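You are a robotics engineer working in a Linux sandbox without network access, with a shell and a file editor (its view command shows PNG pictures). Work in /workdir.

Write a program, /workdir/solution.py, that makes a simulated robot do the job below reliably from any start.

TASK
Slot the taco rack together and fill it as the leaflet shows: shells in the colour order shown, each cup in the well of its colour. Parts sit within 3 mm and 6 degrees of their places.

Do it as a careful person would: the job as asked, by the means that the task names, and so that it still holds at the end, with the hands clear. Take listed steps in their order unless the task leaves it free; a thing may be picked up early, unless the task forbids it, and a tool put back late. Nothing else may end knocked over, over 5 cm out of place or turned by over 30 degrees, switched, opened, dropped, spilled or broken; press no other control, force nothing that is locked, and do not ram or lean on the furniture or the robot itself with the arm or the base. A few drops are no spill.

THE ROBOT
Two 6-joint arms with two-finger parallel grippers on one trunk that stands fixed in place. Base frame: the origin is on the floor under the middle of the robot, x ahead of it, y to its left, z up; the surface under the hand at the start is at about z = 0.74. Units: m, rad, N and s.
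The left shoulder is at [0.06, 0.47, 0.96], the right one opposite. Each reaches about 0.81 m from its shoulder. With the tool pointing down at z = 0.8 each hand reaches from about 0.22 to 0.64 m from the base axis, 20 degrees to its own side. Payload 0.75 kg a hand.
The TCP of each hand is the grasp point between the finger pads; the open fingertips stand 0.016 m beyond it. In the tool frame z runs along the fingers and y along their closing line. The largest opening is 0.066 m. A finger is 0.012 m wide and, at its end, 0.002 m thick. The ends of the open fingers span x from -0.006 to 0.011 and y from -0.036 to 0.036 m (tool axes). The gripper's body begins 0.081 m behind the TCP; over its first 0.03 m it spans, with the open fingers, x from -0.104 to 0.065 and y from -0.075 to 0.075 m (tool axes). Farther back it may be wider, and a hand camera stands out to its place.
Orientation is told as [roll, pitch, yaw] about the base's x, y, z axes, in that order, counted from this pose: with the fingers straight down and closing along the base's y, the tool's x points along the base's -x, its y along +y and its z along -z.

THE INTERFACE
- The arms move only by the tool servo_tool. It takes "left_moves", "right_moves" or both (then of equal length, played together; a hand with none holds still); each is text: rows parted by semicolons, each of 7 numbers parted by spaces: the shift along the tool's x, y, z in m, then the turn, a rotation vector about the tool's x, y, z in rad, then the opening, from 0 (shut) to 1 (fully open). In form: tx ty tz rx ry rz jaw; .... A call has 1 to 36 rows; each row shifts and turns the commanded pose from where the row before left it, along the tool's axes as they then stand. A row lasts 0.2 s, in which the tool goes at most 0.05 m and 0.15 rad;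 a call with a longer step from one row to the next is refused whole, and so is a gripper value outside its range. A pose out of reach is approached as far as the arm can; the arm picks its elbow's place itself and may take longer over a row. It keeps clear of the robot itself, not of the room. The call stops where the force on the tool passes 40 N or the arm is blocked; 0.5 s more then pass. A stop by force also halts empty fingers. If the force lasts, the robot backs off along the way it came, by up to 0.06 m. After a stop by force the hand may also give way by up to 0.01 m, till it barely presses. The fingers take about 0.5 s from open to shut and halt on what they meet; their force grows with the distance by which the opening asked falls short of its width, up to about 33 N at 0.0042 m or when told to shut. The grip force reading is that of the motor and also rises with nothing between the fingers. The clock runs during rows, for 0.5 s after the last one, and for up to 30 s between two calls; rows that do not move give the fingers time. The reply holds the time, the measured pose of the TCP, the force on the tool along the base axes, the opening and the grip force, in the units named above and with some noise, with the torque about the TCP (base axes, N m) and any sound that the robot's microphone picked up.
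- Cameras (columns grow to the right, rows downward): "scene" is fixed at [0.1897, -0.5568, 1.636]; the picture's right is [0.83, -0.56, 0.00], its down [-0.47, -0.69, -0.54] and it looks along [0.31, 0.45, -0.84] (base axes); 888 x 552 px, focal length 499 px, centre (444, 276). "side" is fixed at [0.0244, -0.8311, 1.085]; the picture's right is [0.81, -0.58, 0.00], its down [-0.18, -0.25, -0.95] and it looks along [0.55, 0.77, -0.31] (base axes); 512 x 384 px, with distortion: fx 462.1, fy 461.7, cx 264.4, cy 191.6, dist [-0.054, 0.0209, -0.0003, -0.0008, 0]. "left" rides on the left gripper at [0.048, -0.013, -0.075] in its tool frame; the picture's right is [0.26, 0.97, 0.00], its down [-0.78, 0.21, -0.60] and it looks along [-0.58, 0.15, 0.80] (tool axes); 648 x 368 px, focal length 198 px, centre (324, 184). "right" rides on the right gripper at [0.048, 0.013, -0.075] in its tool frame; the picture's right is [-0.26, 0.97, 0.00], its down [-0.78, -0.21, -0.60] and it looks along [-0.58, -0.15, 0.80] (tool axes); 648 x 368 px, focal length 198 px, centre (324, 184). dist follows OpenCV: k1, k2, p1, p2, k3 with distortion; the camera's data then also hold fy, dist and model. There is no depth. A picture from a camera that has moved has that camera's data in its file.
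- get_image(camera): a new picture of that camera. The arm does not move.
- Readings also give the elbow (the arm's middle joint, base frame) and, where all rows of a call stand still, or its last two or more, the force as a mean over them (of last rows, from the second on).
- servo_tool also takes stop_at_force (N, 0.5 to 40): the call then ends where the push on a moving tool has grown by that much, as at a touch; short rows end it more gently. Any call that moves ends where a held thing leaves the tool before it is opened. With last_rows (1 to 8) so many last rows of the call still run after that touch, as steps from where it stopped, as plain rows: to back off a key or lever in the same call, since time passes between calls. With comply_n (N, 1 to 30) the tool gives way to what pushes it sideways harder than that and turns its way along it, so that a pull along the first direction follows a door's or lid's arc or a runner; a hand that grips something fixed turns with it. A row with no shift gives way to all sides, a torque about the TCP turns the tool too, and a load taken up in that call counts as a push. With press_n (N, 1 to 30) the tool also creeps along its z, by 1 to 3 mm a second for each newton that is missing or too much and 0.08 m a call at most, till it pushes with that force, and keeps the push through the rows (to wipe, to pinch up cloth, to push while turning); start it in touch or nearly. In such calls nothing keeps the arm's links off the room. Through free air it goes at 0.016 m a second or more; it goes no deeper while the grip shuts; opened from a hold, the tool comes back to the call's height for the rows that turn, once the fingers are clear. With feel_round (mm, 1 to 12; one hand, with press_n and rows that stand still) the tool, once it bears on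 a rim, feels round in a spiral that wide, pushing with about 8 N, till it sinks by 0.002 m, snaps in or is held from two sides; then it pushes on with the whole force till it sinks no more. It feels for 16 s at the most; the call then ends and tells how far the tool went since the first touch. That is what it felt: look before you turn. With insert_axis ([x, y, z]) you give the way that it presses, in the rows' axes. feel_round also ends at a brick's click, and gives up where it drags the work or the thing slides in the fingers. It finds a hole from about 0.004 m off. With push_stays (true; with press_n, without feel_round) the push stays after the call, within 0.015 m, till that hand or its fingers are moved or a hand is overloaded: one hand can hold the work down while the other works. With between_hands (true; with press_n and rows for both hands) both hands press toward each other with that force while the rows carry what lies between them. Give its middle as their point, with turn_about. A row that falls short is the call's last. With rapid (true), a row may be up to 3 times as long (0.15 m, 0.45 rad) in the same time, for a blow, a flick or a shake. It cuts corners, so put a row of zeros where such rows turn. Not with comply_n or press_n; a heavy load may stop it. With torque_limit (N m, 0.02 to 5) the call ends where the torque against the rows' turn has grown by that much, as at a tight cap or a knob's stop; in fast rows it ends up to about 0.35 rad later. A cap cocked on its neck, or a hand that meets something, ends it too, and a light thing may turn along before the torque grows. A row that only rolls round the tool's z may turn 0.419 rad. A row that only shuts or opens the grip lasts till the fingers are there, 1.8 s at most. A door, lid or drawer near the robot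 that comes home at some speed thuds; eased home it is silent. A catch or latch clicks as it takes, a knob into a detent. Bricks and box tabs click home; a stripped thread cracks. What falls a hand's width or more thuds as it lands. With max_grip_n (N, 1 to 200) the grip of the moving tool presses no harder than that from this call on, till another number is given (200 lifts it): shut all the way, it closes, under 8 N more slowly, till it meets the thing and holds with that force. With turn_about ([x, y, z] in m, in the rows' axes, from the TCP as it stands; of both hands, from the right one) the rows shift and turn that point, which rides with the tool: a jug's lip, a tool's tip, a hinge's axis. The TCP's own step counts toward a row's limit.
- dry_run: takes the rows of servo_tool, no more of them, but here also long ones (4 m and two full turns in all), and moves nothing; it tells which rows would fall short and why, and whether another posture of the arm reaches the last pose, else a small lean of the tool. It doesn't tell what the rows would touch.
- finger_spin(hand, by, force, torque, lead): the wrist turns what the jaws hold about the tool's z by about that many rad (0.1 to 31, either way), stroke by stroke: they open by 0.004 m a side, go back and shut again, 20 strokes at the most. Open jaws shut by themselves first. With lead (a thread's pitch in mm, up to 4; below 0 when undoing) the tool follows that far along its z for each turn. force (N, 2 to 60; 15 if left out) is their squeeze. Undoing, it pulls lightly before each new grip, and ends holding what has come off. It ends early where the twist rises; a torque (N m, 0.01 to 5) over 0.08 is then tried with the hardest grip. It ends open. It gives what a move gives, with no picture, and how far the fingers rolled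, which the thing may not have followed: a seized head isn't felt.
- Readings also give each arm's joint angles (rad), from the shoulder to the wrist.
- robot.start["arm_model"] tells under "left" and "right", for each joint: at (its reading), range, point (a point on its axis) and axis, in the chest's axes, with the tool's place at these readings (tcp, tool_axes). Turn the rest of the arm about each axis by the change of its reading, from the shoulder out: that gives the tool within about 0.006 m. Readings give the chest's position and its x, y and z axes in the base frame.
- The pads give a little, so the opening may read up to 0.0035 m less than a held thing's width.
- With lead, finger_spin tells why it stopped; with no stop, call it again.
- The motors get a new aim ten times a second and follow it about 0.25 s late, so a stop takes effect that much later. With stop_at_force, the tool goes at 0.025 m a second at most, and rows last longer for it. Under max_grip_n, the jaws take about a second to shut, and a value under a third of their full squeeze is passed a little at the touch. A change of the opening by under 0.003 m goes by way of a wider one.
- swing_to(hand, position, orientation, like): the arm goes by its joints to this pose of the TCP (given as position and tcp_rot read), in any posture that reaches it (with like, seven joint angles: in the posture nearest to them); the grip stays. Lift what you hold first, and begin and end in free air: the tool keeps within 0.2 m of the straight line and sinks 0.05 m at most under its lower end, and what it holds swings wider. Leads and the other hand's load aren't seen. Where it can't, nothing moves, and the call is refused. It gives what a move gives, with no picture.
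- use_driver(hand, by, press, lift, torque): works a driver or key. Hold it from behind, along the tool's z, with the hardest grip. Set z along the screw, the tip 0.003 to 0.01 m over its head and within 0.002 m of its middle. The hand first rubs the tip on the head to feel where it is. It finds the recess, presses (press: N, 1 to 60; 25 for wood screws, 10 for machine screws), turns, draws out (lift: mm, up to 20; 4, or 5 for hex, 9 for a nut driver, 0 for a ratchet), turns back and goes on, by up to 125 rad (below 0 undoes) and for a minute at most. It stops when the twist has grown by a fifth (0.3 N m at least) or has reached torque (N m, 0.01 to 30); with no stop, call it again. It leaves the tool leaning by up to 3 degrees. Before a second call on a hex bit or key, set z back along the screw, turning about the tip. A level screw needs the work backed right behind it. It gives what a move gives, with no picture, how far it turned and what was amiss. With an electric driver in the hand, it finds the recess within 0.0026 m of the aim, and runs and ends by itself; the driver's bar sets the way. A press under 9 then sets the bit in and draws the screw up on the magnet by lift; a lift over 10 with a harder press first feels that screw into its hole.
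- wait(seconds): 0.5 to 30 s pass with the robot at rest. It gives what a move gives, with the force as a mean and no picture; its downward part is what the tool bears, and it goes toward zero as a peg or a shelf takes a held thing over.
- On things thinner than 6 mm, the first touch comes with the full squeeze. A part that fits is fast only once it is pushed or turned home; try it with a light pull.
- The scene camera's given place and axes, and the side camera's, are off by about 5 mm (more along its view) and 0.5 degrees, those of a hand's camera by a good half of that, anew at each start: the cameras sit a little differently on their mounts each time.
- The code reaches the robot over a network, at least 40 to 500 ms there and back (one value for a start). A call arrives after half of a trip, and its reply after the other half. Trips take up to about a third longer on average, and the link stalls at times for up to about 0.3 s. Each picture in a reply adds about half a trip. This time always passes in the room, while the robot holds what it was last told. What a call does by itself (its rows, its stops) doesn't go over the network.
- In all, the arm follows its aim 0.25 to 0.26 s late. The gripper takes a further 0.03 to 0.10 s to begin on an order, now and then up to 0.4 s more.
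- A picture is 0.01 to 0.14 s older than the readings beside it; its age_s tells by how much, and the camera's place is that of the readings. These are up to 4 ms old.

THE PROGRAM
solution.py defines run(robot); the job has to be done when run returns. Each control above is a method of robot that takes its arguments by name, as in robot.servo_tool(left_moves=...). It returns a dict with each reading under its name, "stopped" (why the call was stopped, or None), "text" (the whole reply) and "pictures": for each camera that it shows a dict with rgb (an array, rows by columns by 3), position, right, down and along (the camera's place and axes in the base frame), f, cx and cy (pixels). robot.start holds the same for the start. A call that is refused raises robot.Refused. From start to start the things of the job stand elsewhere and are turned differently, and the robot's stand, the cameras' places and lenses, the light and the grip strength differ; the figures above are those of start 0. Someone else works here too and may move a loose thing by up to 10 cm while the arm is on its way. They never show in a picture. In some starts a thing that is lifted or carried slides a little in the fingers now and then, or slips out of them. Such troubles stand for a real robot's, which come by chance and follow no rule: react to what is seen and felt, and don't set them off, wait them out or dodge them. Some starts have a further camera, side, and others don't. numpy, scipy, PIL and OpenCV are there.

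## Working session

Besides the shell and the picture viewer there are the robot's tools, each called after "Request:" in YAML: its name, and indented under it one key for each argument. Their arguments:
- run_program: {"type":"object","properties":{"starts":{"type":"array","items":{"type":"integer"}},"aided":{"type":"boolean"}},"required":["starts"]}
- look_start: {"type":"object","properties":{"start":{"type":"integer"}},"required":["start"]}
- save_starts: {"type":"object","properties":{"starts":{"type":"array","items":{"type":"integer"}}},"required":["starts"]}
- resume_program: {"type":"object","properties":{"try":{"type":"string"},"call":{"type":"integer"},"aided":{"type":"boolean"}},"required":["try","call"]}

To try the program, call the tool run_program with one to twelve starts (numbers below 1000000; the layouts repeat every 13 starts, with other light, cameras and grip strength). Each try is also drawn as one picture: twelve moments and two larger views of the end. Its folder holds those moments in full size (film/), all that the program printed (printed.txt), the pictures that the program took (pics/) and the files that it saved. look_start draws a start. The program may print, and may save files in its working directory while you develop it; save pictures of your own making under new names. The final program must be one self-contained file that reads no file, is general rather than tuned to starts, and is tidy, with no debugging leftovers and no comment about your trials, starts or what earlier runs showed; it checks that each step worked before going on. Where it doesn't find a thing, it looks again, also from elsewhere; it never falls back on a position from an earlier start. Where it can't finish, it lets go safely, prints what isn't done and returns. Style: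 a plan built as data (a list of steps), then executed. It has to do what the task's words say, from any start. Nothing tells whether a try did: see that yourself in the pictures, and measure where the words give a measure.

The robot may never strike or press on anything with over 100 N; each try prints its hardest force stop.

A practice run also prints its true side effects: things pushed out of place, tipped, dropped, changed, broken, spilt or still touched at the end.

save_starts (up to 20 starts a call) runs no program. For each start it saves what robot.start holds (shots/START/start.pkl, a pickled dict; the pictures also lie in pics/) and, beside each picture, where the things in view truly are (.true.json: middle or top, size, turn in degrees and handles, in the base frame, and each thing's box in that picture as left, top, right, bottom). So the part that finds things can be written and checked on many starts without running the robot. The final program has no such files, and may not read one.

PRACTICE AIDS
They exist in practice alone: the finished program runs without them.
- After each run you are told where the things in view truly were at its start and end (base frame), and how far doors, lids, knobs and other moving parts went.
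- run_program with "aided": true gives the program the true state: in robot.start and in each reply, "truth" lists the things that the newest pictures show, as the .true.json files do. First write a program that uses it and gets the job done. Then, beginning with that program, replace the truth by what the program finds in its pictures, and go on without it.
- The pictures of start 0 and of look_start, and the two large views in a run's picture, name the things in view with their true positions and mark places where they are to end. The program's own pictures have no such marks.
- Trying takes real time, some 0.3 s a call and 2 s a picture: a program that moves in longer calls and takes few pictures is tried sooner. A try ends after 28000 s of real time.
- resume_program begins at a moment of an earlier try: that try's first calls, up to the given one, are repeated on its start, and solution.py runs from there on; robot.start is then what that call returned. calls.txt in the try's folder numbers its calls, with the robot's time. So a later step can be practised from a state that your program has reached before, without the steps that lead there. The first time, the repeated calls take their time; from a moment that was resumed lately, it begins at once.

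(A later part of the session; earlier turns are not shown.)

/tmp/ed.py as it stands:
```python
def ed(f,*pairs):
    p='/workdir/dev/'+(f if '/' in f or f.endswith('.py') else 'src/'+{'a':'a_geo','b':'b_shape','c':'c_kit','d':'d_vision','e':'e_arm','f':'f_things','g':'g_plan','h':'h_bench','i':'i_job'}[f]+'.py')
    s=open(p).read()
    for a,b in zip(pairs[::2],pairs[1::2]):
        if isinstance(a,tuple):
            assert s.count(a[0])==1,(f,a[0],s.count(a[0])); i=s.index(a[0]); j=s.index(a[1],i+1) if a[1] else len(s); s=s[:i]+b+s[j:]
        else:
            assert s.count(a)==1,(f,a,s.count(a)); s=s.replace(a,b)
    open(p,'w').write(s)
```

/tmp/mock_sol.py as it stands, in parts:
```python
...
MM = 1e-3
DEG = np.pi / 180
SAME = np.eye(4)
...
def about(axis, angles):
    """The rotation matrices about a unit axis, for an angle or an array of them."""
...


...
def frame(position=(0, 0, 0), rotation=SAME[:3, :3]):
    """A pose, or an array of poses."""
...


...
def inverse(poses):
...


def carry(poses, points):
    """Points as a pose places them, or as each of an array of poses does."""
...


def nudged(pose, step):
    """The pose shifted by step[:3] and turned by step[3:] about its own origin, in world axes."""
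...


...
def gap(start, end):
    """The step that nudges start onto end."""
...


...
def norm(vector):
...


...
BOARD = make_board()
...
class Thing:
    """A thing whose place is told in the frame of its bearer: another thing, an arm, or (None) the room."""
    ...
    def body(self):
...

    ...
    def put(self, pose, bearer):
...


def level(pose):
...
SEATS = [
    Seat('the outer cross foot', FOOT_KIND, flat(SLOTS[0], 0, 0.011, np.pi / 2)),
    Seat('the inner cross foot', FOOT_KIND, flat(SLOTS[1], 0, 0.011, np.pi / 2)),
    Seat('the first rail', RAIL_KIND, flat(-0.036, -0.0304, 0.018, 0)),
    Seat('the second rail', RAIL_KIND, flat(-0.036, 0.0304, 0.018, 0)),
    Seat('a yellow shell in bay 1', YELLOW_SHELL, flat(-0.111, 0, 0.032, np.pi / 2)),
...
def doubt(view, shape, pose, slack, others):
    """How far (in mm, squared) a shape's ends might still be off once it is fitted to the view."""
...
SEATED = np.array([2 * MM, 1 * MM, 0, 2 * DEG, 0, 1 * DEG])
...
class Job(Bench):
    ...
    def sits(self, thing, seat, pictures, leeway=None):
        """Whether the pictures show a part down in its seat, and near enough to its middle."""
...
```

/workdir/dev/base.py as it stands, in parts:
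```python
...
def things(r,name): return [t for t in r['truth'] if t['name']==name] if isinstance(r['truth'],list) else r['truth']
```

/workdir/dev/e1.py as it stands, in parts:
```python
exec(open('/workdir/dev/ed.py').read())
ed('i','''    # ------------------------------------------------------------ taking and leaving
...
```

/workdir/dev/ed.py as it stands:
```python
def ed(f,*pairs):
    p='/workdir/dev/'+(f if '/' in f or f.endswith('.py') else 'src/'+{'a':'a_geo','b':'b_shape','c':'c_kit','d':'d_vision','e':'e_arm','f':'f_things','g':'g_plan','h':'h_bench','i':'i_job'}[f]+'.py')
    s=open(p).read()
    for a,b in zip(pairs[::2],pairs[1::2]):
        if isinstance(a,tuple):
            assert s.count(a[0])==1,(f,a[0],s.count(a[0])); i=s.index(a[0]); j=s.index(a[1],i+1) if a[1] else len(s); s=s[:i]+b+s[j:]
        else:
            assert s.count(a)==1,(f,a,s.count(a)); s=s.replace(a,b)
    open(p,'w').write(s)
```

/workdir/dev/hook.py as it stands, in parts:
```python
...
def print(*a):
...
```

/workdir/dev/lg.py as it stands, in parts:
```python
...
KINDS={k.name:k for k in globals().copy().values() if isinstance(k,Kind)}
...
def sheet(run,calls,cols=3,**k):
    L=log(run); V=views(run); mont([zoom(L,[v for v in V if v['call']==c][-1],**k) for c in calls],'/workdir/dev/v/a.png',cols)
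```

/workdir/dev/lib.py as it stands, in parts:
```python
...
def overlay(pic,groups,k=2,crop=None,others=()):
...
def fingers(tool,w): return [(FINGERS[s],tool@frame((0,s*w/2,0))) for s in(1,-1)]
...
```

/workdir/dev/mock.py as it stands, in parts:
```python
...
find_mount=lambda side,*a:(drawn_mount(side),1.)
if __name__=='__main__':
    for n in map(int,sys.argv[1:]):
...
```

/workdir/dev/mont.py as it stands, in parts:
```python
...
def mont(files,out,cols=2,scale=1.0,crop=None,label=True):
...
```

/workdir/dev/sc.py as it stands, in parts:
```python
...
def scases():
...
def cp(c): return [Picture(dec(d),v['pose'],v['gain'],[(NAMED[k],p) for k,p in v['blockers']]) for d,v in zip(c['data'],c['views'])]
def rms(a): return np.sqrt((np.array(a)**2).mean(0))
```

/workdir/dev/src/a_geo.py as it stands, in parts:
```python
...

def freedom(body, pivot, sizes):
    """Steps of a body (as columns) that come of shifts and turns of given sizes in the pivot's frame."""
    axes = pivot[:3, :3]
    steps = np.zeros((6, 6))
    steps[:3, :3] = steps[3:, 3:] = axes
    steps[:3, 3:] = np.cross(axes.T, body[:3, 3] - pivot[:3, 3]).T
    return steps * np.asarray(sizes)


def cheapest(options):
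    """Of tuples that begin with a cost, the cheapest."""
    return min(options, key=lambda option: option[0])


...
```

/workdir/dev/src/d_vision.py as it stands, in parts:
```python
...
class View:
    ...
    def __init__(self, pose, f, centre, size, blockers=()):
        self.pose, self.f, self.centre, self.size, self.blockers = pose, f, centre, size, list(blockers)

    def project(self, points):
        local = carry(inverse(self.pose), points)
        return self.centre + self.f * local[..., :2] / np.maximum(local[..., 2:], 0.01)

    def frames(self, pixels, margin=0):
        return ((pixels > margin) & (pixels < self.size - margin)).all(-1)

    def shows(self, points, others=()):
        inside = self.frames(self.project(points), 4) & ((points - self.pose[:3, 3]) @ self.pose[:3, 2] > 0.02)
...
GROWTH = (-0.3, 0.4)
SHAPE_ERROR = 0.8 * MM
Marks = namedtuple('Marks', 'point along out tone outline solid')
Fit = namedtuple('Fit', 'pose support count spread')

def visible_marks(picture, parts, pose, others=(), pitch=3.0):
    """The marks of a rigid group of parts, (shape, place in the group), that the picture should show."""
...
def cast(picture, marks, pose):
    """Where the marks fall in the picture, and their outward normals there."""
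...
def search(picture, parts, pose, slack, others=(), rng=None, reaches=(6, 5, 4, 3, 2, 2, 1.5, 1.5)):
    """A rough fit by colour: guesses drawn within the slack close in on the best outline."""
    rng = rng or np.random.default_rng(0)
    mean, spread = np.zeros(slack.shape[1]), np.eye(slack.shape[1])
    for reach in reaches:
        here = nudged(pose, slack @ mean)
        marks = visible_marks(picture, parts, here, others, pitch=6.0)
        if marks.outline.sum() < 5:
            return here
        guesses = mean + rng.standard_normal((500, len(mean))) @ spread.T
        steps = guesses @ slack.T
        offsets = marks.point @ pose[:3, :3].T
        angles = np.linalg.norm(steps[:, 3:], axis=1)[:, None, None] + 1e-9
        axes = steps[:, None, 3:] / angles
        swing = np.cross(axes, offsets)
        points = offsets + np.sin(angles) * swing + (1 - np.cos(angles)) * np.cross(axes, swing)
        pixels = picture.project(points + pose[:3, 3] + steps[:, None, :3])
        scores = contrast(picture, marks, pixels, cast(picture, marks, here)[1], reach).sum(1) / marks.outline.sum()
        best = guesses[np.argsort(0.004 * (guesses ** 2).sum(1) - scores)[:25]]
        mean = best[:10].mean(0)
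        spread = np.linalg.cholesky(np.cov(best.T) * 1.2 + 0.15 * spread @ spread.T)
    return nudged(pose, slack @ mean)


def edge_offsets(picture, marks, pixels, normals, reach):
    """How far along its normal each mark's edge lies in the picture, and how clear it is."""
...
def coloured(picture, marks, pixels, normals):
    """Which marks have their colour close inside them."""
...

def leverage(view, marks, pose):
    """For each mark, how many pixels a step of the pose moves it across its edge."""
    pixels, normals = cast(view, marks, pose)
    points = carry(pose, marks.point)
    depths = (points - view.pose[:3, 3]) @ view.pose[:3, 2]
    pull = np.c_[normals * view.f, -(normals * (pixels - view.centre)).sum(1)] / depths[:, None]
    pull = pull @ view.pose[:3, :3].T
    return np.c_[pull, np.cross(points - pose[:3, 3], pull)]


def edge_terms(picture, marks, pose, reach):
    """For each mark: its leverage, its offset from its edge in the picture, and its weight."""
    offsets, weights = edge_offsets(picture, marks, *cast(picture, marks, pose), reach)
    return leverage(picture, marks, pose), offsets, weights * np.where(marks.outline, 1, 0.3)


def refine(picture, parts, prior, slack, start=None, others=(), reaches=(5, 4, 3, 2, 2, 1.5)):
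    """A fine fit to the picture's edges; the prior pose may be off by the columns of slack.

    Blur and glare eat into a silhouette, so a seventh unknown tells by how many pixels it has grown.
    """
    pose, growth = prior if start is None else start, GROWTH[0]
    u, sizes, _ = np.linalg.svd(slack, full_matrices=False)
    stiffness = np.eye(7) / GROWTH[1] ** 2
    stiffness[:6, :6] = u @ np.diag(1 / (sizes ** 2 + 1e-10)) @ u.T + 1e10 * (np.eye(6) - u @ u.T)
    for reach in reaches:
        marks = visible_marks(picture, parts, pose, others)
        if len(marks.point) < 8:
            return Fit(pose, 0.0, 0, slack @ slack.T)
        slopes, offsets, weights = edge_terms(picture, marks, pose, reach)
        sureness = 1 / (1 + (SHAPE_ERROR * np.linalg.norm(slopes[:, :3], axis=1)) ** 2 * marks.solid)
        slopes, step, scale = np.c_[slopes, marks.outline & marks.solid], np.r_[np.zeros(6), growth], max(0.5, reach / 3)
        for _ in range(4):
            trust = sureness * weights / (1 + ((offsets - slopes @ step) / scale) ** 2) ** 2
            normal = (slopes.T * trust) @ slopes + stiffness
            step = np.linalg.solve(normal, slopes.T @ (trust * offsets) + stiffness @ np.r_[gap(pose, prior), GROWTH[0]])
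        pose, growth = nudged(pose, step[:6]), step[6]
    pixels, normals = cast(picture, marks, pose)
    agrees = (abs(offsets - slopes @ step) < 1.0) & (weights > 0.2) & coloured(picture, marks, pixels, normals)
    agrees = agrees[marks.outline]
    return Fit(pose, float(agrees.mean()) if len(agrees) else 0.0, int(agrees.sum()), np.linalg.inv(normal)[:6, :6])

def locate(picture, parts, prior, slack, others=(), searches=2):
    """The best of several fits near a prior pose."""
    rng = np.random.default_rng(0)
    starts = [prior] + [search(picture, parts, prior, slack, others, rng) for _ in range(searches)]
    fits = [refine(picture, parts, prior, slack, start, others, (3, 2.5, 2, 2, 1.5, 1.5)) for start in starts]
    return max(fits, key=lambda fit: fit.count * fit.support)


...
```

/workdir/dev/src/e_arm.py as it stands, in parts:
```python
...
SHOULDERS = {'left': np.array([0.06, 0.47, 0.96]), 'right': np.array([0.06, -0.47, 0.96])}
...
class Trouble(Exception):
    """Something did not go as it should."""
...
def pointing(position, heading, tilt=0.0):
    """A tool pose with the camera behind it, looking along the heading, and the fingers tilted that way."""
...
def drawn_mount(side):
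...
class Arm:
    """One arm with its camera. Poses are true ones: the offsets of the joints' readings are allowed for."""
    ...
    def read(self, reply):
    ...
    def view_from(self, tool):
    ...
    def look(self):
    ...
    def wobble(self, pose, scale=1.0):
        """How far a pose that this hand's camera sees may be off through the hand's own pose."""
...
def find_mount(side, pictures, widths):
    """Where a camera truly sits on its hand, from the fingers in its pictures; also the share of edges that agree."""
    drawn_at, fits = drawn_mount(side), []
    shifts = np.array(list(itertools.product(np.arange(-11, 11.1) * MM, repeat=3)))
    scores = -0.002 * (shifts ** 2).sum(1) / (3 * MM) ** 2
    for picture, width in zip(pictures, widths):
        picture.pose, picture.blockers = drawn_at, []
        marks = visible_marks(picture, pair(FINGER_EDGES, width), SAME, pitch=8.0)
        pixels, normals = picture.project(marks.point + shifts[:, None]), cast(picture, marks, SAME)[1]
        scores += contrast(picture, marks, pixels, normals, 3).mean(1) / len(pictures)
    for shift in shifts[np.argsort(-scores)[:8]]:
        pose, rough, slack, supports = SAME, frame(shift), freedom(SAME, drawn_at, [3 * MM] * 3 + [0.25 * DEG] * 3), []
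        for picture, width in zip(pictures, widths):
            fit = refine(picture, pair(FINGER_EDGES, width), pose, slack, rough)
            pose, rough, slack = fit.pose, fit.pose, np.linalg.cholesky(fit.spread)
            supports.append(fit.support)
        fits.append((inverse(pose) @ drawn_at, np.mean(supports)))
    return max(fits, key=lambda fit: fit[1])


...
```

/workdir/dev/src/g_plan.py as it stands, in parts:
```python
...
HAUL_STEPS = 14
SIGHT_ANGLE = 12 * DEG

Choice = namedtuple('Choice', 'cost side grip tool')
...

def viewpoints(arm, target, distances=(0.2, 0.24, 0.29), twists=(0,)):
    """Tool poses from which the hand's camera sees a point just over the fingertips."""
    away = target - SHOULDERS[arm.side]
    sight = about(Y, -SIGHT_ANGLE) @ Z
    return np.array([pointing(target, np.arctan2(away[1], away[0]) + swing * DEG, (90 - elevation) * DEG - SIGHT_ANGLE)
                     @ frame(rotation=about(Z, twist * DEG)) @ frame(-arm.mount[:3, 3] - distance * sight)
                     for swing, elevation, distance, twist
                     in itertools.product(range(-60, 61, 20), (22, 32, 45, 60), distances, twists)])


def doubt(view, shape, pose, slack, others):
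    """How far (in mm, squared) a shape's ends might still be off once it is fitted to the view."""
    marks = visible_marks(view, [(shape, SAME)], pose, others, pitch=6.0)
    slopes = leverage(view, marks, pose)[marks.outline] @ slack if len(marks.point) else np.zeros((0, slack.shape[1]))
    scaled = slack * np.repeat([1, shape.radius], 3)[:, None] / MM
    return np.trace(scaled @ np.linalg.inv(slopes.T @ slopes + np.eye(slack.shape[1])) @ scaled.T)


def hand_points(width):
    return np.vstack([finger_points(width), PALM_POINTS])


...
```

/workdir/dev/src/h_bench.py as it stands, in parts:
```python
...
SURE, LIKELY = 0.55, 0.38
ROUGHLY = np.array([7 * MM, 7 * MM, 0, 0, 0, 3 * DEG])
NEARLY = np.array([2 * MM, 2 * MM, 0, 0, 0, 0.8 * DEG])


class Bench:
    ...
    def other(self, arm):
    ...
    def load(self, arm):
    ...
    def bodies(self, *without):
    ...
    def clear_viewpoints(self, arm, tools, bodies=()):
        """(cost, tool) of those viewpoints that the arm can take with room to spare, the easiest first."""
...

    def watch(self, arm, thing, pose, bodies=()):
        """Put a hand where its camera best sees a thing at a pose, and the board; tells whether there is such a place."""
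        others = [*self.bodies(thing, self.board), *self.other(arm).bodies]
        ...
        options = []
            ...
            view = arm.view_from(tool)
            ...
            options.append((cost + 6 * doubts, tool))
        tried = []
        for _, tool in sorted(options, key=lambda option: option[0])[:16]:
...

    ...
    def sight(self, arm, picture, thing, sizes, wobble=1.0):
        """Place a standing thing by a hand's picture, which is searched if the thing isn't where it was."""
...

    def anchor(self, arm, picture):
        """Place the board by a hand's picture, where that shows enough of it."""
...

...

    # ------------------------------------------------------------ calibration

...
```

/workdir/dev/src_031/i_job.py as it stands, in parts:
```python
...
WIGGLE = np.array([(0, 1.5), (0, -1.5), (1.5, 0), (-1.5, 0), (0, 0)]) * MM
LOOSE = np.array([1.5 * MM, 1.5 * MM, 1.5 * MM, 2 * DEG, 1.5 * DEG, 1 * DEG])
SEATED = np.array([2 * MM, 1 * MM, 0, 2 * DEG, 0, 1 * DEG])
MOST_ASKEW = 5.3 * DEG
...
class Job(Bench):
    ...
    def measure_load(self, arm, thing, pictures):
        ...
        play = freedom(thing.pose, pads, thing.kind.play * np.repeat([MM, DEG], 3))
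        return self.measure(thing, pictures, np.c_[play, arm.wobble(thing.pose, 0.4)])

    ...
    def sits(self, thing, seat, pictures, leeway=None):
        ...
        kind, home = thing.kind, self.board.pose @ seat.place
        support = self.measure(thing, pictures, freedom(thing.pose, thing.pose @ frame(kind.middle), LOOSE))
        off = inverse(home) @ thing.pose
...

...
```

```bash
cd /workdir/dev; export OMP_NUM_THREADS=1 OPENBLAS_NUM_THREADS=1; rm -rf src_032; cp -r src src_032; python - <<'E'
exec(open('/workdir/dev/ed.py').read())
ed('a',('def freedom(','def cheapest'),'''def passed_on(slack, body, other):
    """The steps that another body takes along with a body; slack holds that one's steps as columns."""
    return np.vstack([slack[:3] + np.cross(slack[3:].T, other[:3, 3] - body[:3, 3]).T, slack[3:]])


def freedom(body, pivot, sizes):
    """The slack of a body that comes of shifts and turns of given sizes in the pivot's frame."""
    return passed_on(np.kron(np.eye(2), pivot[:3, :3]) * np.asarray(sizes), pivot, body)


def slack_of(spread):
    """The slack that has a given covariance."""
    sizes, axes = np.linalg.eigh(spread)
    return axes * np.sqrt(np.maximum(sizes, 0))


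''')
ed('d','''        self.pose, self.f, self.centre, self.size, self.blockers = pose, f, centre, size, list(blockers)
''','''        self.pose, self.f, self.centre, self.size, self.blockers = pose, f, centre, size, list(blockers)
        self.slack = np.zeros((6, 0))

    def tie_to(self, pose, slack):
        """Note that the view is placed by a body whose pose in it may be off by the slack."""
        self.slack = passed_on(slack, pose, SAME)

    def slack_at(self, pose):
        return passed_on(self.slack, SAME, pose)
''',
"Fit = namedtuple('Fit', 'pose support count spread')","Fit = namedtuple('Fit', 'pose support count slack')",
('def leverage(','def locate('),'''def leverage(view, marks, pose):
    """For each mark: how many pixels a step of the pose moves it across its edge, and how far it can be trusted.

    Blur and glare eat into a silhouette, so a seventh unknown tells by how many pixels it has grown.
    """
    pixels, normals = cast(view, marks, pose)
    points = carry(pose, marks.point)
    depths = (points - view.pose[:3, 3]) @ view.pose[:3, 2]
    pull = np.c_[normals * view.f, -(normals * (pixels - view.centre)).sum(1)] / depths[:, None]
    pull = pull @ view.pose[:3, :3].T
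    trust = np.where(marks.outline, 1, 0.3) / (1 + (SHAPE_ERROR * np.linalg.norm(pull, axis=1)) ** 2 * marks.solid)
    return np.c_[pull, np.cross(points - pose[:3, 3], pull), marks.outline & marks.solid], trust


def stiffness_of(slack):
    """How firmly a prior holds the seven unknowns of a fit."""
    stiffness = np.eye(7) / GROWTH[1] ** 2
    stiffness[:6, :6] = np.linalg.inv(slack @ slack.T + 1e-10 * np.eye(6))
    return stiffness


def refine(picture, parts, prior, slack, start=None, others=(), reaches=(5, 4, 3, 2, 2, 1.5)):
    """A fine fit to the picture's edges; the prior pose may be off by the columns of slack."""
    pose, growth, stiffness = prior if start is None else start, GROWTH[0], stiffness_of(slack)
    for reach in reaches:
        marks = visible_marks(picture, parts, pose, others)
        if len(marks.point) < 8:
            return Fit(pose, 0.0, 0, slack)
        slopes, sureness = leverage(picture, marks, pose)
        offsets, weights = edge_offsets(picture, marks, *cast(picture, marks, pose), reach)
        step, scale = np.r_[np.zeros(6), growth], max(0.5, reach / 3)
        for _ in range(4):
            trust = sureness * weights / (1 + ((offsets - slopes @ step) / scale) ** 2) ** 2
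            normal = (slopes.T * trust) @ slopes + stiffness
            step = np.linalg.solve(normal, slopes.T @ (trust * offsets) + stiffness @ np.r_[gap(pose, prior), GROWTH[0]])
        pose, growth = nudged(pose, step[:6]), step[6]
    agrees = (abs(offsets - slopes @ step) < 1.0) & (weights > 0.2) & coloured(picture, marks, *cast(picture, marks, pose))
    agrees = agrees[marks.outline]
    return Fit(pose, float(agrees.mean()) if len(agrees) else 0.0, int(agrees.sum()), slack_of(np.linalg.inv(normal)[:6, :6]))


def foresee(view, shape, pose, slack, others):
    """The fit that a picture of the view would give."""
    marks = visible_marks(view, [(shape, SAME)], pose, others, pitch=6.0)
    if len(marks.point) < 8:
        return Fit(pose, 0.0, 0, slack)
    slopes, trust = leverage(view, marks, pose)
    return Fit(pose, 1.0, len(trust), slack_of(np.linalg.inv((slopes.T * trust) @ slopes + stiffness_of(slack))[:6, :6]))


def weighed(view, prior, slack, fit):
    """A thing's own share of a fit, of which the rest is put down to the slack in the view's place."""
    spread, both = slack @ slack.T, np.c_[slack, view.slack_at(prior)]
    share = spread @ np.linalg.inv(both @ both.T + 1e-10 * np.eye(6))
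    left = slack_of(spread - share @ spread + share @ fit.slack @ (share @ fit.slack).T)
    return fit._replace(pose=nudged(prior, share @ gap(prior, fit.pose)), slack=left)


''')
ed('e','pose, rough, slack = fit.pose, fit.pose, np.linalg.cholesky(fit.spread)','pose, rough, slack = fit.pose, fit.pose, fit.slack')
ed('h',('    def anchor(','    # ------------------------------------------------------------ calibration'),'''    def board_slack(self, arm):
        return np.c_[freedom(self.board.pose, self.board.pose, NEARLY), arm.wobble(self.board.pose, 1.5)]

    def anchor(self, arm, picture):
        """The board's fit to a hand's picture; None where that shows too little of it."""
        others = self.bodies(self.board) + self.other(arm).bodies
        fit = locate(picture, [(BOARD, SAME)], level(self.board.pose), self.board_slack(arm), others)
        return fit if fit.support > 0.55 and fit.count > 25 else None

    def pictures_of_rack(self, arms):
        """A picture from each hand, placed so that all agree on the board as the last one sees it."""
        pictures = [arm.look() for arm in arms]
        fits = [self.anchor(arm, picture) for arm, picture in zip(arms, pictures)]
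        if fits[-1]:
            self.board.place = fits[-1].pose
        elif len(arms) > 1 and not any(fits) and norm(self.sight(arms[0], pictures[0], self.board, ROUGHLY)[:2]) > 0.01:
            raise Trouble('the board has been moved')
        for arm, picture, fit in zip(arms, pictures, fits):
            picture.blockers += self.other(arm).bodies
            picture.pose = self.board.pose @ inverse(fit.pose) @ picture.pose if fit else picture.pose
            picture.tie_to(self.board.pose, fit.slack if fit else self.board_slack(arm))
        return pictures

    def measure(self, thing, pictures, slack):
        """Place a part by pictures, the most telling first; returns the fit, with its support in that one."""
        parts, others, first, fits = [(thing.kind.shape, SAME)], self.bodies(thing), pictures[0], []
        for wide in (slack, 3 * slack):
            fit = locate(first, parts, thing.pose, np.c_[wide, first.slack_at(thing.pose)], others)
            fits.append(weighed(first, thing.pose, wide, fit._replace(support=fit.support * (fit.count > 15))))
            if fits[-1].support > 0.65:
                break
        best = max(fits, key=lambda fit: fit.support)
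        if best.support > LIKELY:
            for picture in pictures[1:]:
                fit = refine(picture, parts, best.pose, np.c_[best.slack, picture.slack_at(best.pose)], others=others)
                best = weighed(picture, best.pose, best.slack, fit._replace(support=best.support))
            thing.put(best.pose, thing.bearer)
        return best

''')
E
cat lib.py | head -20; grep -n "spread" src/*.py
```

```text
import glob,pickle,sys,time,json
sys.path.insert(0,'/workdir/dev')
for _f in sorted(glob.glob('/workdir/dev/src/*.py')): exec(compile(open(_f).read(),_f,'exec'))
from mont import mont
np.set_printoptions(linewidth=220,suppress=True,precision=2)
from scipy.spatial.transform import Rotation as Rot
def rpy(a): return Rot.from_euler('xyz',a).as_matrix()@np.diag([-1.,1,-1])
def overlay(pic,groups,k=2,crop=None,others=()):
    im=(np.clip(pic.rgb[...,::-1],0,1)**0.8*255).astype(np.uint8)
    im=cv2.resize(im,None,fx=k,fy=k,interpolation=cv2.INTER_CUBIC)
    for parts,pose,col in groups:
        m=visible_marks(pic,parts,pose,others)
        if len(m.point)==0: continue
        px,n=cast(pic,m,pose)
        for p,o in zip(px,m.outline): cv2.circle(im,(int((p[0]*k-.5)*16),int((p[1]*k-.5)*16)),12 if o else 8,col if o else (255,255,0),-1,cv2.LINE_AA,4)
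    if crop is not None: im=im[int(crop[1]*k):int(crop[3]*k),int(crop[0]*k):int(crop[2]*k)]
    return im
def mount_of(start,h):
    m=start['arm_model'][h]; u,_,v=np.linalg.svd(np.array(m['tool_axes']).T)
    return inverse(frame(start[h+'_position'],u@v))@camera_pose(start['pictures'][h])
src/a_geo.py:109:def slack_of(spread):
src/a_geo.py:111:    sizes, axes = np.linalg.eigh(spread)
src/b_shape.py:123:def spread_over(shape, spacing=0.012):
src/c_kit.py:86:PALM_POINTS = np.vstack([spread_over(PALM, 0.03), WRIST.corners])
src/d_vision.py:170:    mean, spread = np.zeros(slack.shape[1]), np.eye(slack.shape[1])
src/d_vision.py:176:        guesses = mean + rng.standard_normal((500, len(mean))) @ spread.T
src/d_vision.py:187:        spread = np.linalg.cholesky(np.cov(best.T) * 1.2 + 0.15 * spread @ spread.T)
src/d_vision.py:277:    spread, both = slack @ slack.T, np.c_[slack, view.slack_at(prior)]
src/d_vision.py:278:    share = spread @ np.linalg.inv(both @ both.T + 1e-10 * np.eye(6))
src/d_vision.py:279:    left = slack_of(spread - share @ spread + share @ fit.slack @ (share @ fit.slack).T)
src/f_things.py:36:        self.points = spread_over(self.shape, max(0.015, self.shape.radius / 8))
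```

```bash
cd /workdir/dev; export OMP_NUM_THREADS=1 OPENBLAS_NUM_THREADS=1; python - <<'E'
exec(open('/workdir/dev/ed.py').read())
ed('d','''    rng = rng or np.random.default_rng(0)
    mean, spread = np.zeros(slack.shape[1]), np.eye(slack.shape[1])
''','''    rng, slack = rng or np.random.default_rng(0), slack_of(slack @ slack.T)
    mean, spread = np.zeros(6), np.eye(6)
''')
ed('g',('def doubt(','def hand_points'),'',
('def viewpoints(','def hand_points'),'''def viewpoints(arm, target, distances=(0.2, 0.24, 0.29), twists=(0,), elevations=(22, 32, 45, 60), sights=(12,)):
    """Tool poses from which the hand's camera sees a point, at the sight's angle over the line of the fingers."""
    away = target - SHOULDERS[arm.side]
    return np.array([pointing(target, np.arctan2(away[1], away[0]) + swing * DEG, (90 - elevation - sight) * DEG)
                     @ frame(rotation=about(Z, twist * DEG)) @ frame(-arm.mount[:3, 3] - distance * about(Y, -sight * DEG) @ Z)
                     for swing, elevation, distance, twist, sight
                     in itertools.product(range(-60, 61, 20), elevations, distances, twists, sights)])


''','SIGHT_ANGLE = 12 * DEG\n','')
ed('h',('    def watch(','        tried = []'),'''    def doubt(self, arm, tool, thing, pose):
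        """How far (in mm, squared) the ends of a thing at a pose might be off on the board, once seen from a tool pose."""
        view, shape, others = arm.view_from(tool), thing.kind.shape, self.bodies(thing, self.board) + self.other(arm).bodies
        view.tie_to(self.board.pose, foresee(view, BOARD, self.board.pose, self.board_slack(arm), [*others, (shape, pose)]).slack)
        slack = freedom(pose, pose, LOOSE)
        fit = weighed(view, pose, slack, foresee(view, shape, pose, np.c_[slack, view.slack_at(pose)], others))
        return np.sum((fit.slack.T * np.repeat([1, shape.radius / 2], 3) / MM) ** 2)

    def watch(self, arm, thing, pose, bodies=()):
        """Put a hand where its camera best sees a thing at a pose, and the board; tells whether there is such a place."""
        tools = [*viewpoints(arm, carry(pose, thing.kind.middle), elevations=(22, 32, 45, 60, 72), sights=(12, 24)), arm.goal]
        options = [(cost + 10 * self.doubt(arm, tool, thing, pose), tool)
                   for cost, tool in self.clear_viewpoints(arm, np.array(tools), [*bodies, *self.other(arm).bodies])[:100]]
''',
"NEARLY = np.array([2 * MM, 2 * MM, 0, 0, 0, 0.8 * DEG])\n","""NEARLY = np.array([2 * MM, 2 * MM, 0, 0, 0, 0.8 * DEG])
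LOOSE = np.array([2 * MM, 1.5 * MM, 1.5 * MM, 2 * DEG, 1.5 * DEG, 1 * DEG])
""")
ed('i','LOOSE = np.array([1.5 * MM, 1.5 * MM, 1.5 * MM, 2 * DEG, 1.5 * DEG, 1 * DEG])\n','',
"return self.measure(thing, pictures, np.c_[play, arm.wobble(thing.pose, 0.4)])","return self.measure(thing, pictures, np.c_[play, arm.wobble(thing.pose, 0.4), pictures[-1].slack_at(thing.pose)]).support",
"support = self.measure(thing, pictures, freedom(thing.pose, thing.pose @ frame(kind.middle), LOOSE))","support = self.measure(thing, pictures, freedom(thing.pose, thing.pose @ frame(kind.middle), LOOSE)).support")
E
cat ck.py; cat > s2.py <<'E'
exec(open('/workdir/dev/sc.py').read())
import types
class FA:
    def __init__(s,pic,bod): s.pic=pic; s.pose=pic.pose@inverse(drawn_mount('left')); s.bodies=[]
    def look(s): return s.pic
    wobble=Arm.wobble
def remeasure(c,rng=None):
    v=c['views'][-1]; job=Job.__new__(Job); job.things=[Thing(KINDS[n],p) for n,p in v['things']]; job.board=job.things[0]
    for t in job.things[1:]: t.put(t.pose,job.board)
    th=job.things[v['thing']]; P=cp(c); arms=[FA(p,None) for p in P]; job.other=lambda a: types.SimpleNamespace(bodies=[])
    seat=next(s for s in SEATS if s.name==c['seat'])
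    if rng is not None: th.place=th.place@frame((rng.normal(0,1.2e-3),rng.normal(0,.7e-3),0))
    pics=job.pictures_of_rack(arms); last=[]
    m=job.measure; job.measure=lambda *a: (last.append(m(*a)),last[-1])[1]
    ok=job.sits(th,seat,pics); B=job.board.pose
    return (carry(inverse(B)@th.pose,seat.kind.middle)-seat.place[:3,3])[:2]*1e3, np.linalg.norm(B[:3,:3].T@last[-1].slack[:3],axis=1)[:2]*1e3, len(last)
if __name__=='__main__':
    C=scases()[int(sys.argv[1])::2]; rng=np.random.default_rng(0); out=[]
    for c in C:
        try: out.append((c['run'],c['call'],c['when'],c['true'],c['est'],*remeasure(c,rng)))
        except Exception as e: print(c['run'],c['call'],repr(e))
    pickle.dump(out,open('/tmp/s2_%s.pkl'%sys.argv[1],'wb'))
E
time (python s2.py 0 & python s2.py 1; wait); cat > s3.py <<'E'
import pickle,numpy as np
np.set_printoptions(linewidth=200,suppress=True,precision=2)
O=pickle.load(open('/tmp/s2_0.pkl','rb'))+pickle.load(open('/tmp/s2_1.pkl','rb')); rms=lambda a:np.sqrt((np.array(a)**2).mean(0))
for w in ('held','after','close','review'):
    o=[x for x in O if x[2]==w]
    if o: print(w,len(o),'old',rms([x[4]-x[3] for x in o]),'new',rms([x[5]-x[3] for x in o]),'sigma',rms([x[6] for x in o]),'gate fails',sum(x[7]==1 for x in o))
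S=np.array([x[6][1] for x in O]); Er=np.array([(x[5]-x[3])[1] for x in O])
for lo,hi in ((0,.3),(.3,.45),(.45,.6),(.6,.8),(.8,1.1),(1.1,9)):
    k=(S>=lo)&(S<hi)
    if k.any(): print(lo,hi,k.sum(),rms(Er[k]).round(2),abs(Er[k]).max().round(1))
for x in O:
    if abs(x[5]-x[3]).max()>2.1: print(*x)
E
python s3.py
```

```text
exec(open('/workdir/dev/tp.py').read().split("if __name__")[0])
class R0:
    blank = dict(rgb=np.zeros((4, 4, 3), np.uint8), f=1, cx=1, cy=1, position=Z, right=X, down=Y, along=Z)
    start={'pictures': {c: None for c in ('scene', 'left', 'right')}}
for c in R0.start['pictures']: R0.start['pictures'][c]=R0.blank
for s in SHOULDERS: R0.start.update({s + '_position': X, s + '_tcp_rot': X, s + '_width': 0})
def job_at(run,call=None):
    C=pickle.load(open(f'/workdir/runs/{run}/checks.pkl','rb')); call=max(c for c in C if call is None or c<=call); d=pickle.loads(C[call]); job=Job(R0)
    ref = lambda b: None if b is None else job.arms[b] if isinstance(b, str) else job.things[b]
    for s, a in job.arms.items():
        vars(a).update(d['arms'][s]); a.lens = View(SAME, *d['lens'][s])
    for t, (p, b, l) in zip(job.things, d['things']): t.place, t.bearer, t.lost = p, ref(b), l
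    job.scene_pose, job.filled = d['scene_pose'], {k: ref(t) for k, t in d['filled'].items()}
    print('ck',call,d['step']); return job
held 114 old [1.15 1.39] new [0.91 1.15] sigma [0.54 0.55] gate fails 3
after 64 old [0.79 1.14] new [0.75 1.07] sigma [0.56 0.57] gate fails 1
close 9 old [0.51 1.82] new [0.51 1.51] sigma [0.48 0.84] gate fails 0
review 58 old [1.09 1.08] new [1.17 1.15] sigma [0.66 0.6 ] gate fails 1
0.3 0.45 64 0.78 2.3
0.45 0.6 122 1.07 3.1
0.6 0.8 47 1.52 4.2
0.8 1.1 10 1.7 2.7
1.1 9 2 1.57 2.0
025_start130 431 held [ 0.01 -2.38] [-1.06 -0.09] [-0.68 -0.16] [0.62 0.65] 2
025_start130 488 held [-0.51 -2.1 ] [-0.75 -0.11] [-0.97  0.47] [0.63 0.66] 2
025_start139 481 held [0.82 1.72] [-0.05 -0.15] [-0.41 -0.94] [0.63 0.96] 2
025_start140 587 review [-0.53 -1.05] [-0.13 -2.25] [-0.19 -3.28] [0.47 0.56] 2
031_start154 397 held [-1.11  3.24] [-1.82 -0.22] [-1.81  0.35] [0.68 0.57] 1
032_start143 618 review [-1.45 -2.89] [-3.17 -0.85] [-3.8  -1.06] [0.71 0.58] 2
032_start147 352 held [ 0.08 -3.65] [-6.58 -3.58] [-2.42 -3.64] [0.69 0.4 ] 2
032_start149 412 held [ 1.18 -2.76] [3.35 0.95] [ 2.34 -0.47] [0.49 0.65] 2
032_start149 434 after [-1.05 -2.77] [0.32 0.27] [-0.6   0.24] [0.48 0.66] 2
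032_start153 700 review [-0.02 -0.06] [ 0.62 -0.7 ] [2.66 0.19] [0.72 0.55] 2
032_start155 416 after [-1.32  5.74] [-0.79  2.41] [-0.95  3.58] [0.49 1.04] 2
032_start156 396 held [-0.66 -0.65] [2.45 1.69] [1.47 1.22] [0.82 0.73] 2
032_start156 685 review [-0.3   1.51] [ 1.7  -0.17] [ 1.9 -0.4] [0.6  0.44] 2
025_start130 372 held [ 0.15 -4.61] [-1.44 -2.48] [-1.91 -1.56] [0.67 0.5 ] 2
025_start130 494 after [-0.51 -2.1 ] [-1.06 -0.52] [-0.98  0.67] [0.67 0.7 ] 2
025_start130 709 review [ 0.34 -1.54] [-1.66 -3.68] [-0.43 -3.86] [0.59 0.44] 2
025_start139 487 after [0.82 1.72] [ 0.57 -0.54] [ 0.91 -0.7 ] [0.61 0.68] 2
031_start145 540 held [-2.15  8.64] [-2.07  4.5 ] [-1.88  4.48] [0.53 0.69] 1
031_start154 412 held [0.66 7.1 ] [-0.57  3.78] [-0.51  4.22] [0.68 0.59] 1
031_start154 436 after [-0.42  1.37] [ 0.13 -0.35] [-1.59 -0.85] [0.56 0.48] 2
031_start154 652 review [-1.36  0.89] [-0.54  2.01] [-0.51  4.17] [0.55 0.7 ] 2
032_start143 444 held [ 0.52 -2.54] [ 2.78 -0.93] [ 3.06 -1.38] [0.61 0.56] 2
032_start156 411 held [-1.49 -1.8 ] [2.83 1.19] [2.35 1.12] [0.83 0.74] 2
032_start156 685 review [-2.72 -2.19] [ 0.1  -1.74] [-0.2  -1.92] [1.2  0.56] 2
real	3m5.172s
user	5m55.819s
sys	0m1.940s
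```

```bash
cd /workdir/dev; export OMP_NUM_THREADS=1 OPENBLAS_NUM_THREADS=1; cat > s4.py <<'E'
exec(open('/workdir/dev/sc.py').read())
want=[a.split(':') for a in sys.argv[1:]]; ims=[]
for c in scases():
    if [c['run'],str(c['call'])] not in want: continue
    want.remove([c['run'],str(c['call'])])
    seat=next(s for s in SEATS if s.name==c['seat'])
    for p,v in zip(cp(c),c['views']):
        B=[(KINDS[n].shape,q) for n,q in v['things']]; b=B[0][1]; est=B[v['thing']][1]
        tr=b@frame(np.r_[c['true']*1e-3,0])@seat.place; oth=[x for i,x in enumerate(B) if i!=v['thing']]
        px=np.clip(p.project(carry(tr,seat.kind.shape.corners)),0,p.size); cen=(px.min(0)+px.max(0))/2; size=np.array([640,420])
        k=min(min(size/(np.ptp(px,axis=0)*1.2+20)),4); h=size/k/2; cen=np.clip(cen,np.minimum(h,p.size/2),np.maximum(p.size-h,p.size/2)); lo=np.maximum(cen-h,0)
        im=overlay(p,[([(seat.kind.shape,SAME)],tr,(0,255,0)),([(BOARD,SAME)],b,(255,0,255))],k,(*lo,*(cen+h)),oth)
        out=np.zeros((size[1],size[0],3),np.uint8); im=im[:size[1],:size[0]]; out[:im.shape[0],:im.shape[1]]=im
        cv2.putText(out,'%s %d true %s est %s'%(c['run'][-3:],v['call'],c['true'].round(1),c['est'].round(1)),(3,14),0,.5,(0,255,255),1); ims.append(out)
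mont(ims,'/workdir/dev/v/a.png',2)
E
python s4.py 025_start130:494 032_start149:434 031_start154:412
```

```text
(no output)
```

View /workdir/dev/v/a.png

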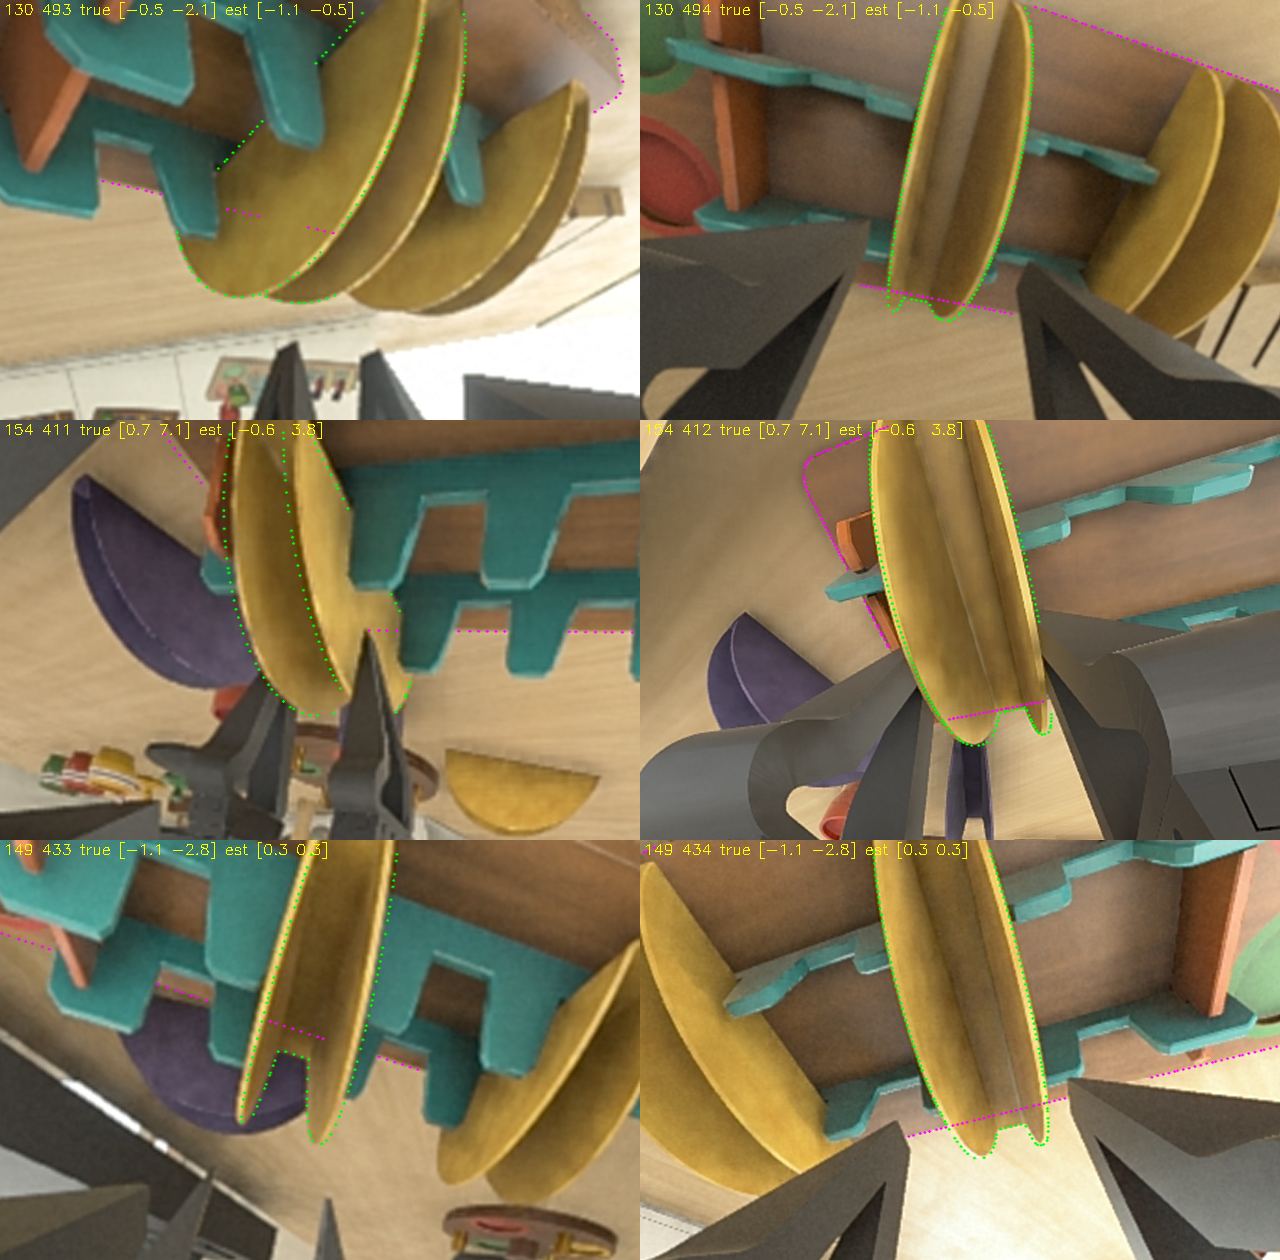

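```bash
cd /workdir/dev; export OMP_NUM_THREADS=1 OPENBLAS_NUM_THREADS=1; cat > s5.py <<'E'
exec(open('/workdir/dev/s2.py').read().split("if __name__")[0])
out=[]; seen=set()
for c in scases()[int(sys.argv[1])::2]:
    seat=next(s for s in SEATS if s.name==c['seat'])
    for p,v in zip(cp(c),c['views']):
        if c['when']=='held' and v is c['views'][0]: continue
        B=[(KINDS[n].shape,q) for n,q in v['things']]; b=level(B[0][1]); b=B[0][1]
        fb=locate(p,[(BOARD,SAME)],b,freedom(b,b,[1.5*MM]*3+[.4*DEG]*3),B[1:],searches=0)
        if fb.support<.6 or fb.count<25: continue
        tr=fb.pose@frame(np.r_[c['true']*1e-3,0])@seat.place; oth=[x for i,x in enumerate(B) if i!=v['thing']]
        p.tie_to(fb.pose,fb.slack); sl=freedom(tr,tr,SEATED)
        f=refine(p,[(seat.kind.shape,SAME)],tr,np.c_[sl,p.slack_at(tr)],others=oth); w=weighed(p,tr,sl,f)
        if f.support<.6: continue
        m=visible_marks(p,[(seat.kind.shape,SAME)],f.pose,oth); o,wt=edge_offsets(p,m,*cast(p,m,f.pose),2); s,t=leverage(p,m,f.pose)
        out.append(dict(run=c['run'],call=v['call'],kind=seat.kind.name,cam=carry(inverse(tr),p.pose[:3,3]),err=gap(SAME,inverse(tr)@w.pose),raw=gap(SAME,inverse(tr)@f.pose),sig=np.linalg.norm(tr[:3,:3].T@w.slack[:3],axis=1),
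            pt=m.point,o=o,wt=wt*m.outline,ppm=np.linalg.norm(s[:,:3],axis=1)*1e-3,nb=fb.count,sb=np.linalg.norm(tr[:3,:3].T@p.slack_at(tr)[:3],axis=1)))
pickle.dump(out,open('/tmp/s5_%s.pkl'%sys.argv[1],'wb'))
E
time (python s5.py 0 & python s5.py 1; wait); cat > s6.py <<'E'
import pickle,numpy as np
np.set_printoptions(linewidth=200,suppress=True,precision=2)
O=pickle.load(open('/tmp/s5_0.pkl','rb'))+pickle.load(open('/tmp/s5_1.pkl','rb')); rms=lambda a:np.sqrt((np.array(a)**2).mean(0))
print(len(O))
for kind in('yellow shell','purple shell'):
  for name,f in (('near,low',lambda o:np.linalg.norm(o['cam'])<.165),('near,high',lambda o:.165<=np.linalg.norm(o['cam'])<.21),('far along',lambda o:np.linalg.norm(o['cam'])>=.21 and abs(o['cam'][0])>2*abs(o['cam'][1])),('far oblique',lambda o:np.linalg.norm(o['cam'])>=.21 and abs(o['cam'][1])*.8<abs(o['cam'][0])<=2*abs(o['cam'][1])),('far across',lambda o:np.linalg.norm(o['cam'])>=.21 and abs(o['cam'][0])<=.8*abs(o['cam'][1]))):
    S=[o for o in O if f(o) and o['kind']==kind]
    if S:
        e=np.array([o['err'][:2]*np.sign(o['cam'][:2]) for o in S])*1e3; r=np.array([o['raw'][:3]*np.r_[np.sign(o['cam'][:2]),1] for o in S])*1e3
        print(kind,name,len(S),'toward cam mean',e.mean(0),'sd',e.std(0),'sigma',rms([o['sig'][:2]*1e3 for o in S]),'board',rms([o['sb']*1e3 for o in S]),'raw',r.mean(0))
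P=np.vstack([o['pt']*np.r_[np.sign(o['cam'][:2]),1] for o in O])*1e3; o_=np.concatenate([o['o'] for o in O]); w=np.concatenate([o['wt'] for o in O]); ppm=np.concatenate([o['ppm'] for o in O])
for z0,z1 in((-1,1),(1,4),(4,15),(15,30),(30,45),(45,56),(56,70)):
    row=[]
    for x0,x1 in((-70,-60),(-60,-40),(-40,-15),(-15,15),(15,40),(40,60),(60,70)):
        k=(P[:,2]>=z0)&(P[:,2]<z1)&(P[:,0]>=x0)&(P[:,0]<x1)&(w>.3)
        row.append('%5.2f/%4d'%(np.median(o_[k]),k.sum()) if k.sum()>30 else ' '*10)
    print('z',z0,*row)
E
python s6.py
```

```text
331
yellow shell near,low 48 toward cam mean [-0.    0.02] sd [0.7  0.23] sigma [0.6  0.55] board [0.43 0.45 0.66] raw [0.01 0.05 0.01]
yellow shell near,high 27 toward cam mean [-0.21 -0.07] sd [0.78 0.25] sigma [0.68 0.64] board [0.36 0.33 0.5 ] raw [-0.22 -0.08 -0.08]
yellow shell far along 20 toward cam mean [0.39 0.09] sd [0.82 0.28] sigma [0.99 0.66] board [0.83 0.68 0.7 ] raw [0.43 0.19 0.06]
yellow shell far oblique 43 toward cam mean [-0.2   0.14] sd [0.77 0.26] sigma [0.8  0.75] board [0.61 0.51 0.61] raw [-0.24  0.19 -0.02]
yellow shell far across 30 toward cam mean [-0.28 -0.  ] sd [0.77 0.25] sigma [0.64 0.87] board [0.54 0.81 0.95] raw [-0.26 -0.11 -0.04]
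purple shell near,low 40 toward cam mean [ 0.09 -0.07] sd [0.48 0.24] sigma [0.57 0.56] board [0.34 0.41 0.6 ] raw [ 0.09 -0.06  0.11]
purple shell near,high 29 toward cam mean [ 0.18 -0.1 ] sd [0.46 0.16] sigma [0.58 0.64] board [0.32 0.31 0.49] raw [ 0.19 -0.11  0.1 ]
purple shell far along 31 toward cam mean [1.14 0.01] sd [0.6  0.43] sigma [0.95 0.63] board [0.69 0.59 0.6 ] raw [ 1.23 -0.01  0.02]
purple shell far oblique 40 toward cam mean [ 0.07 -0.16] sd [0.77 0.19] sigma [0.76 0.76] board [0.65 0.51 0.67] raw [ 0.13 -0.18  0.06]
purple shell far across 23 toward cam mean [-0.15 -0.06] sd [0.76 0.2 ] sigma [0.63 0.86] board [0.53 0.71 0.9 ] raw [-0.18 -0.09 -0.04]
z -1 -0.50/  65 -0.46/  85 -0.49/ 332 -0.45/ 375 -0.57/ 458 -0.72/ 874  0.15/ 938
z 1  0.04/1133                                                         0.29/ 285
z 4 -0.52/1039                                                        -0.20/1275
z 15 -0.65/1298 -0.78/ 133                                  -0.58/ 426 -0.51/3144
z 30            -0.81/1604                                  -0.43/6004           
z 45            -0.62/ 640 -0.46/1732            -0.08/4868 -0.26/2367           
z 56                       -0.22/1711 -0.07/5683  0.01/3153                      
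real	0m32.715s
user	1m1.205s
sys	0m0.809s
```

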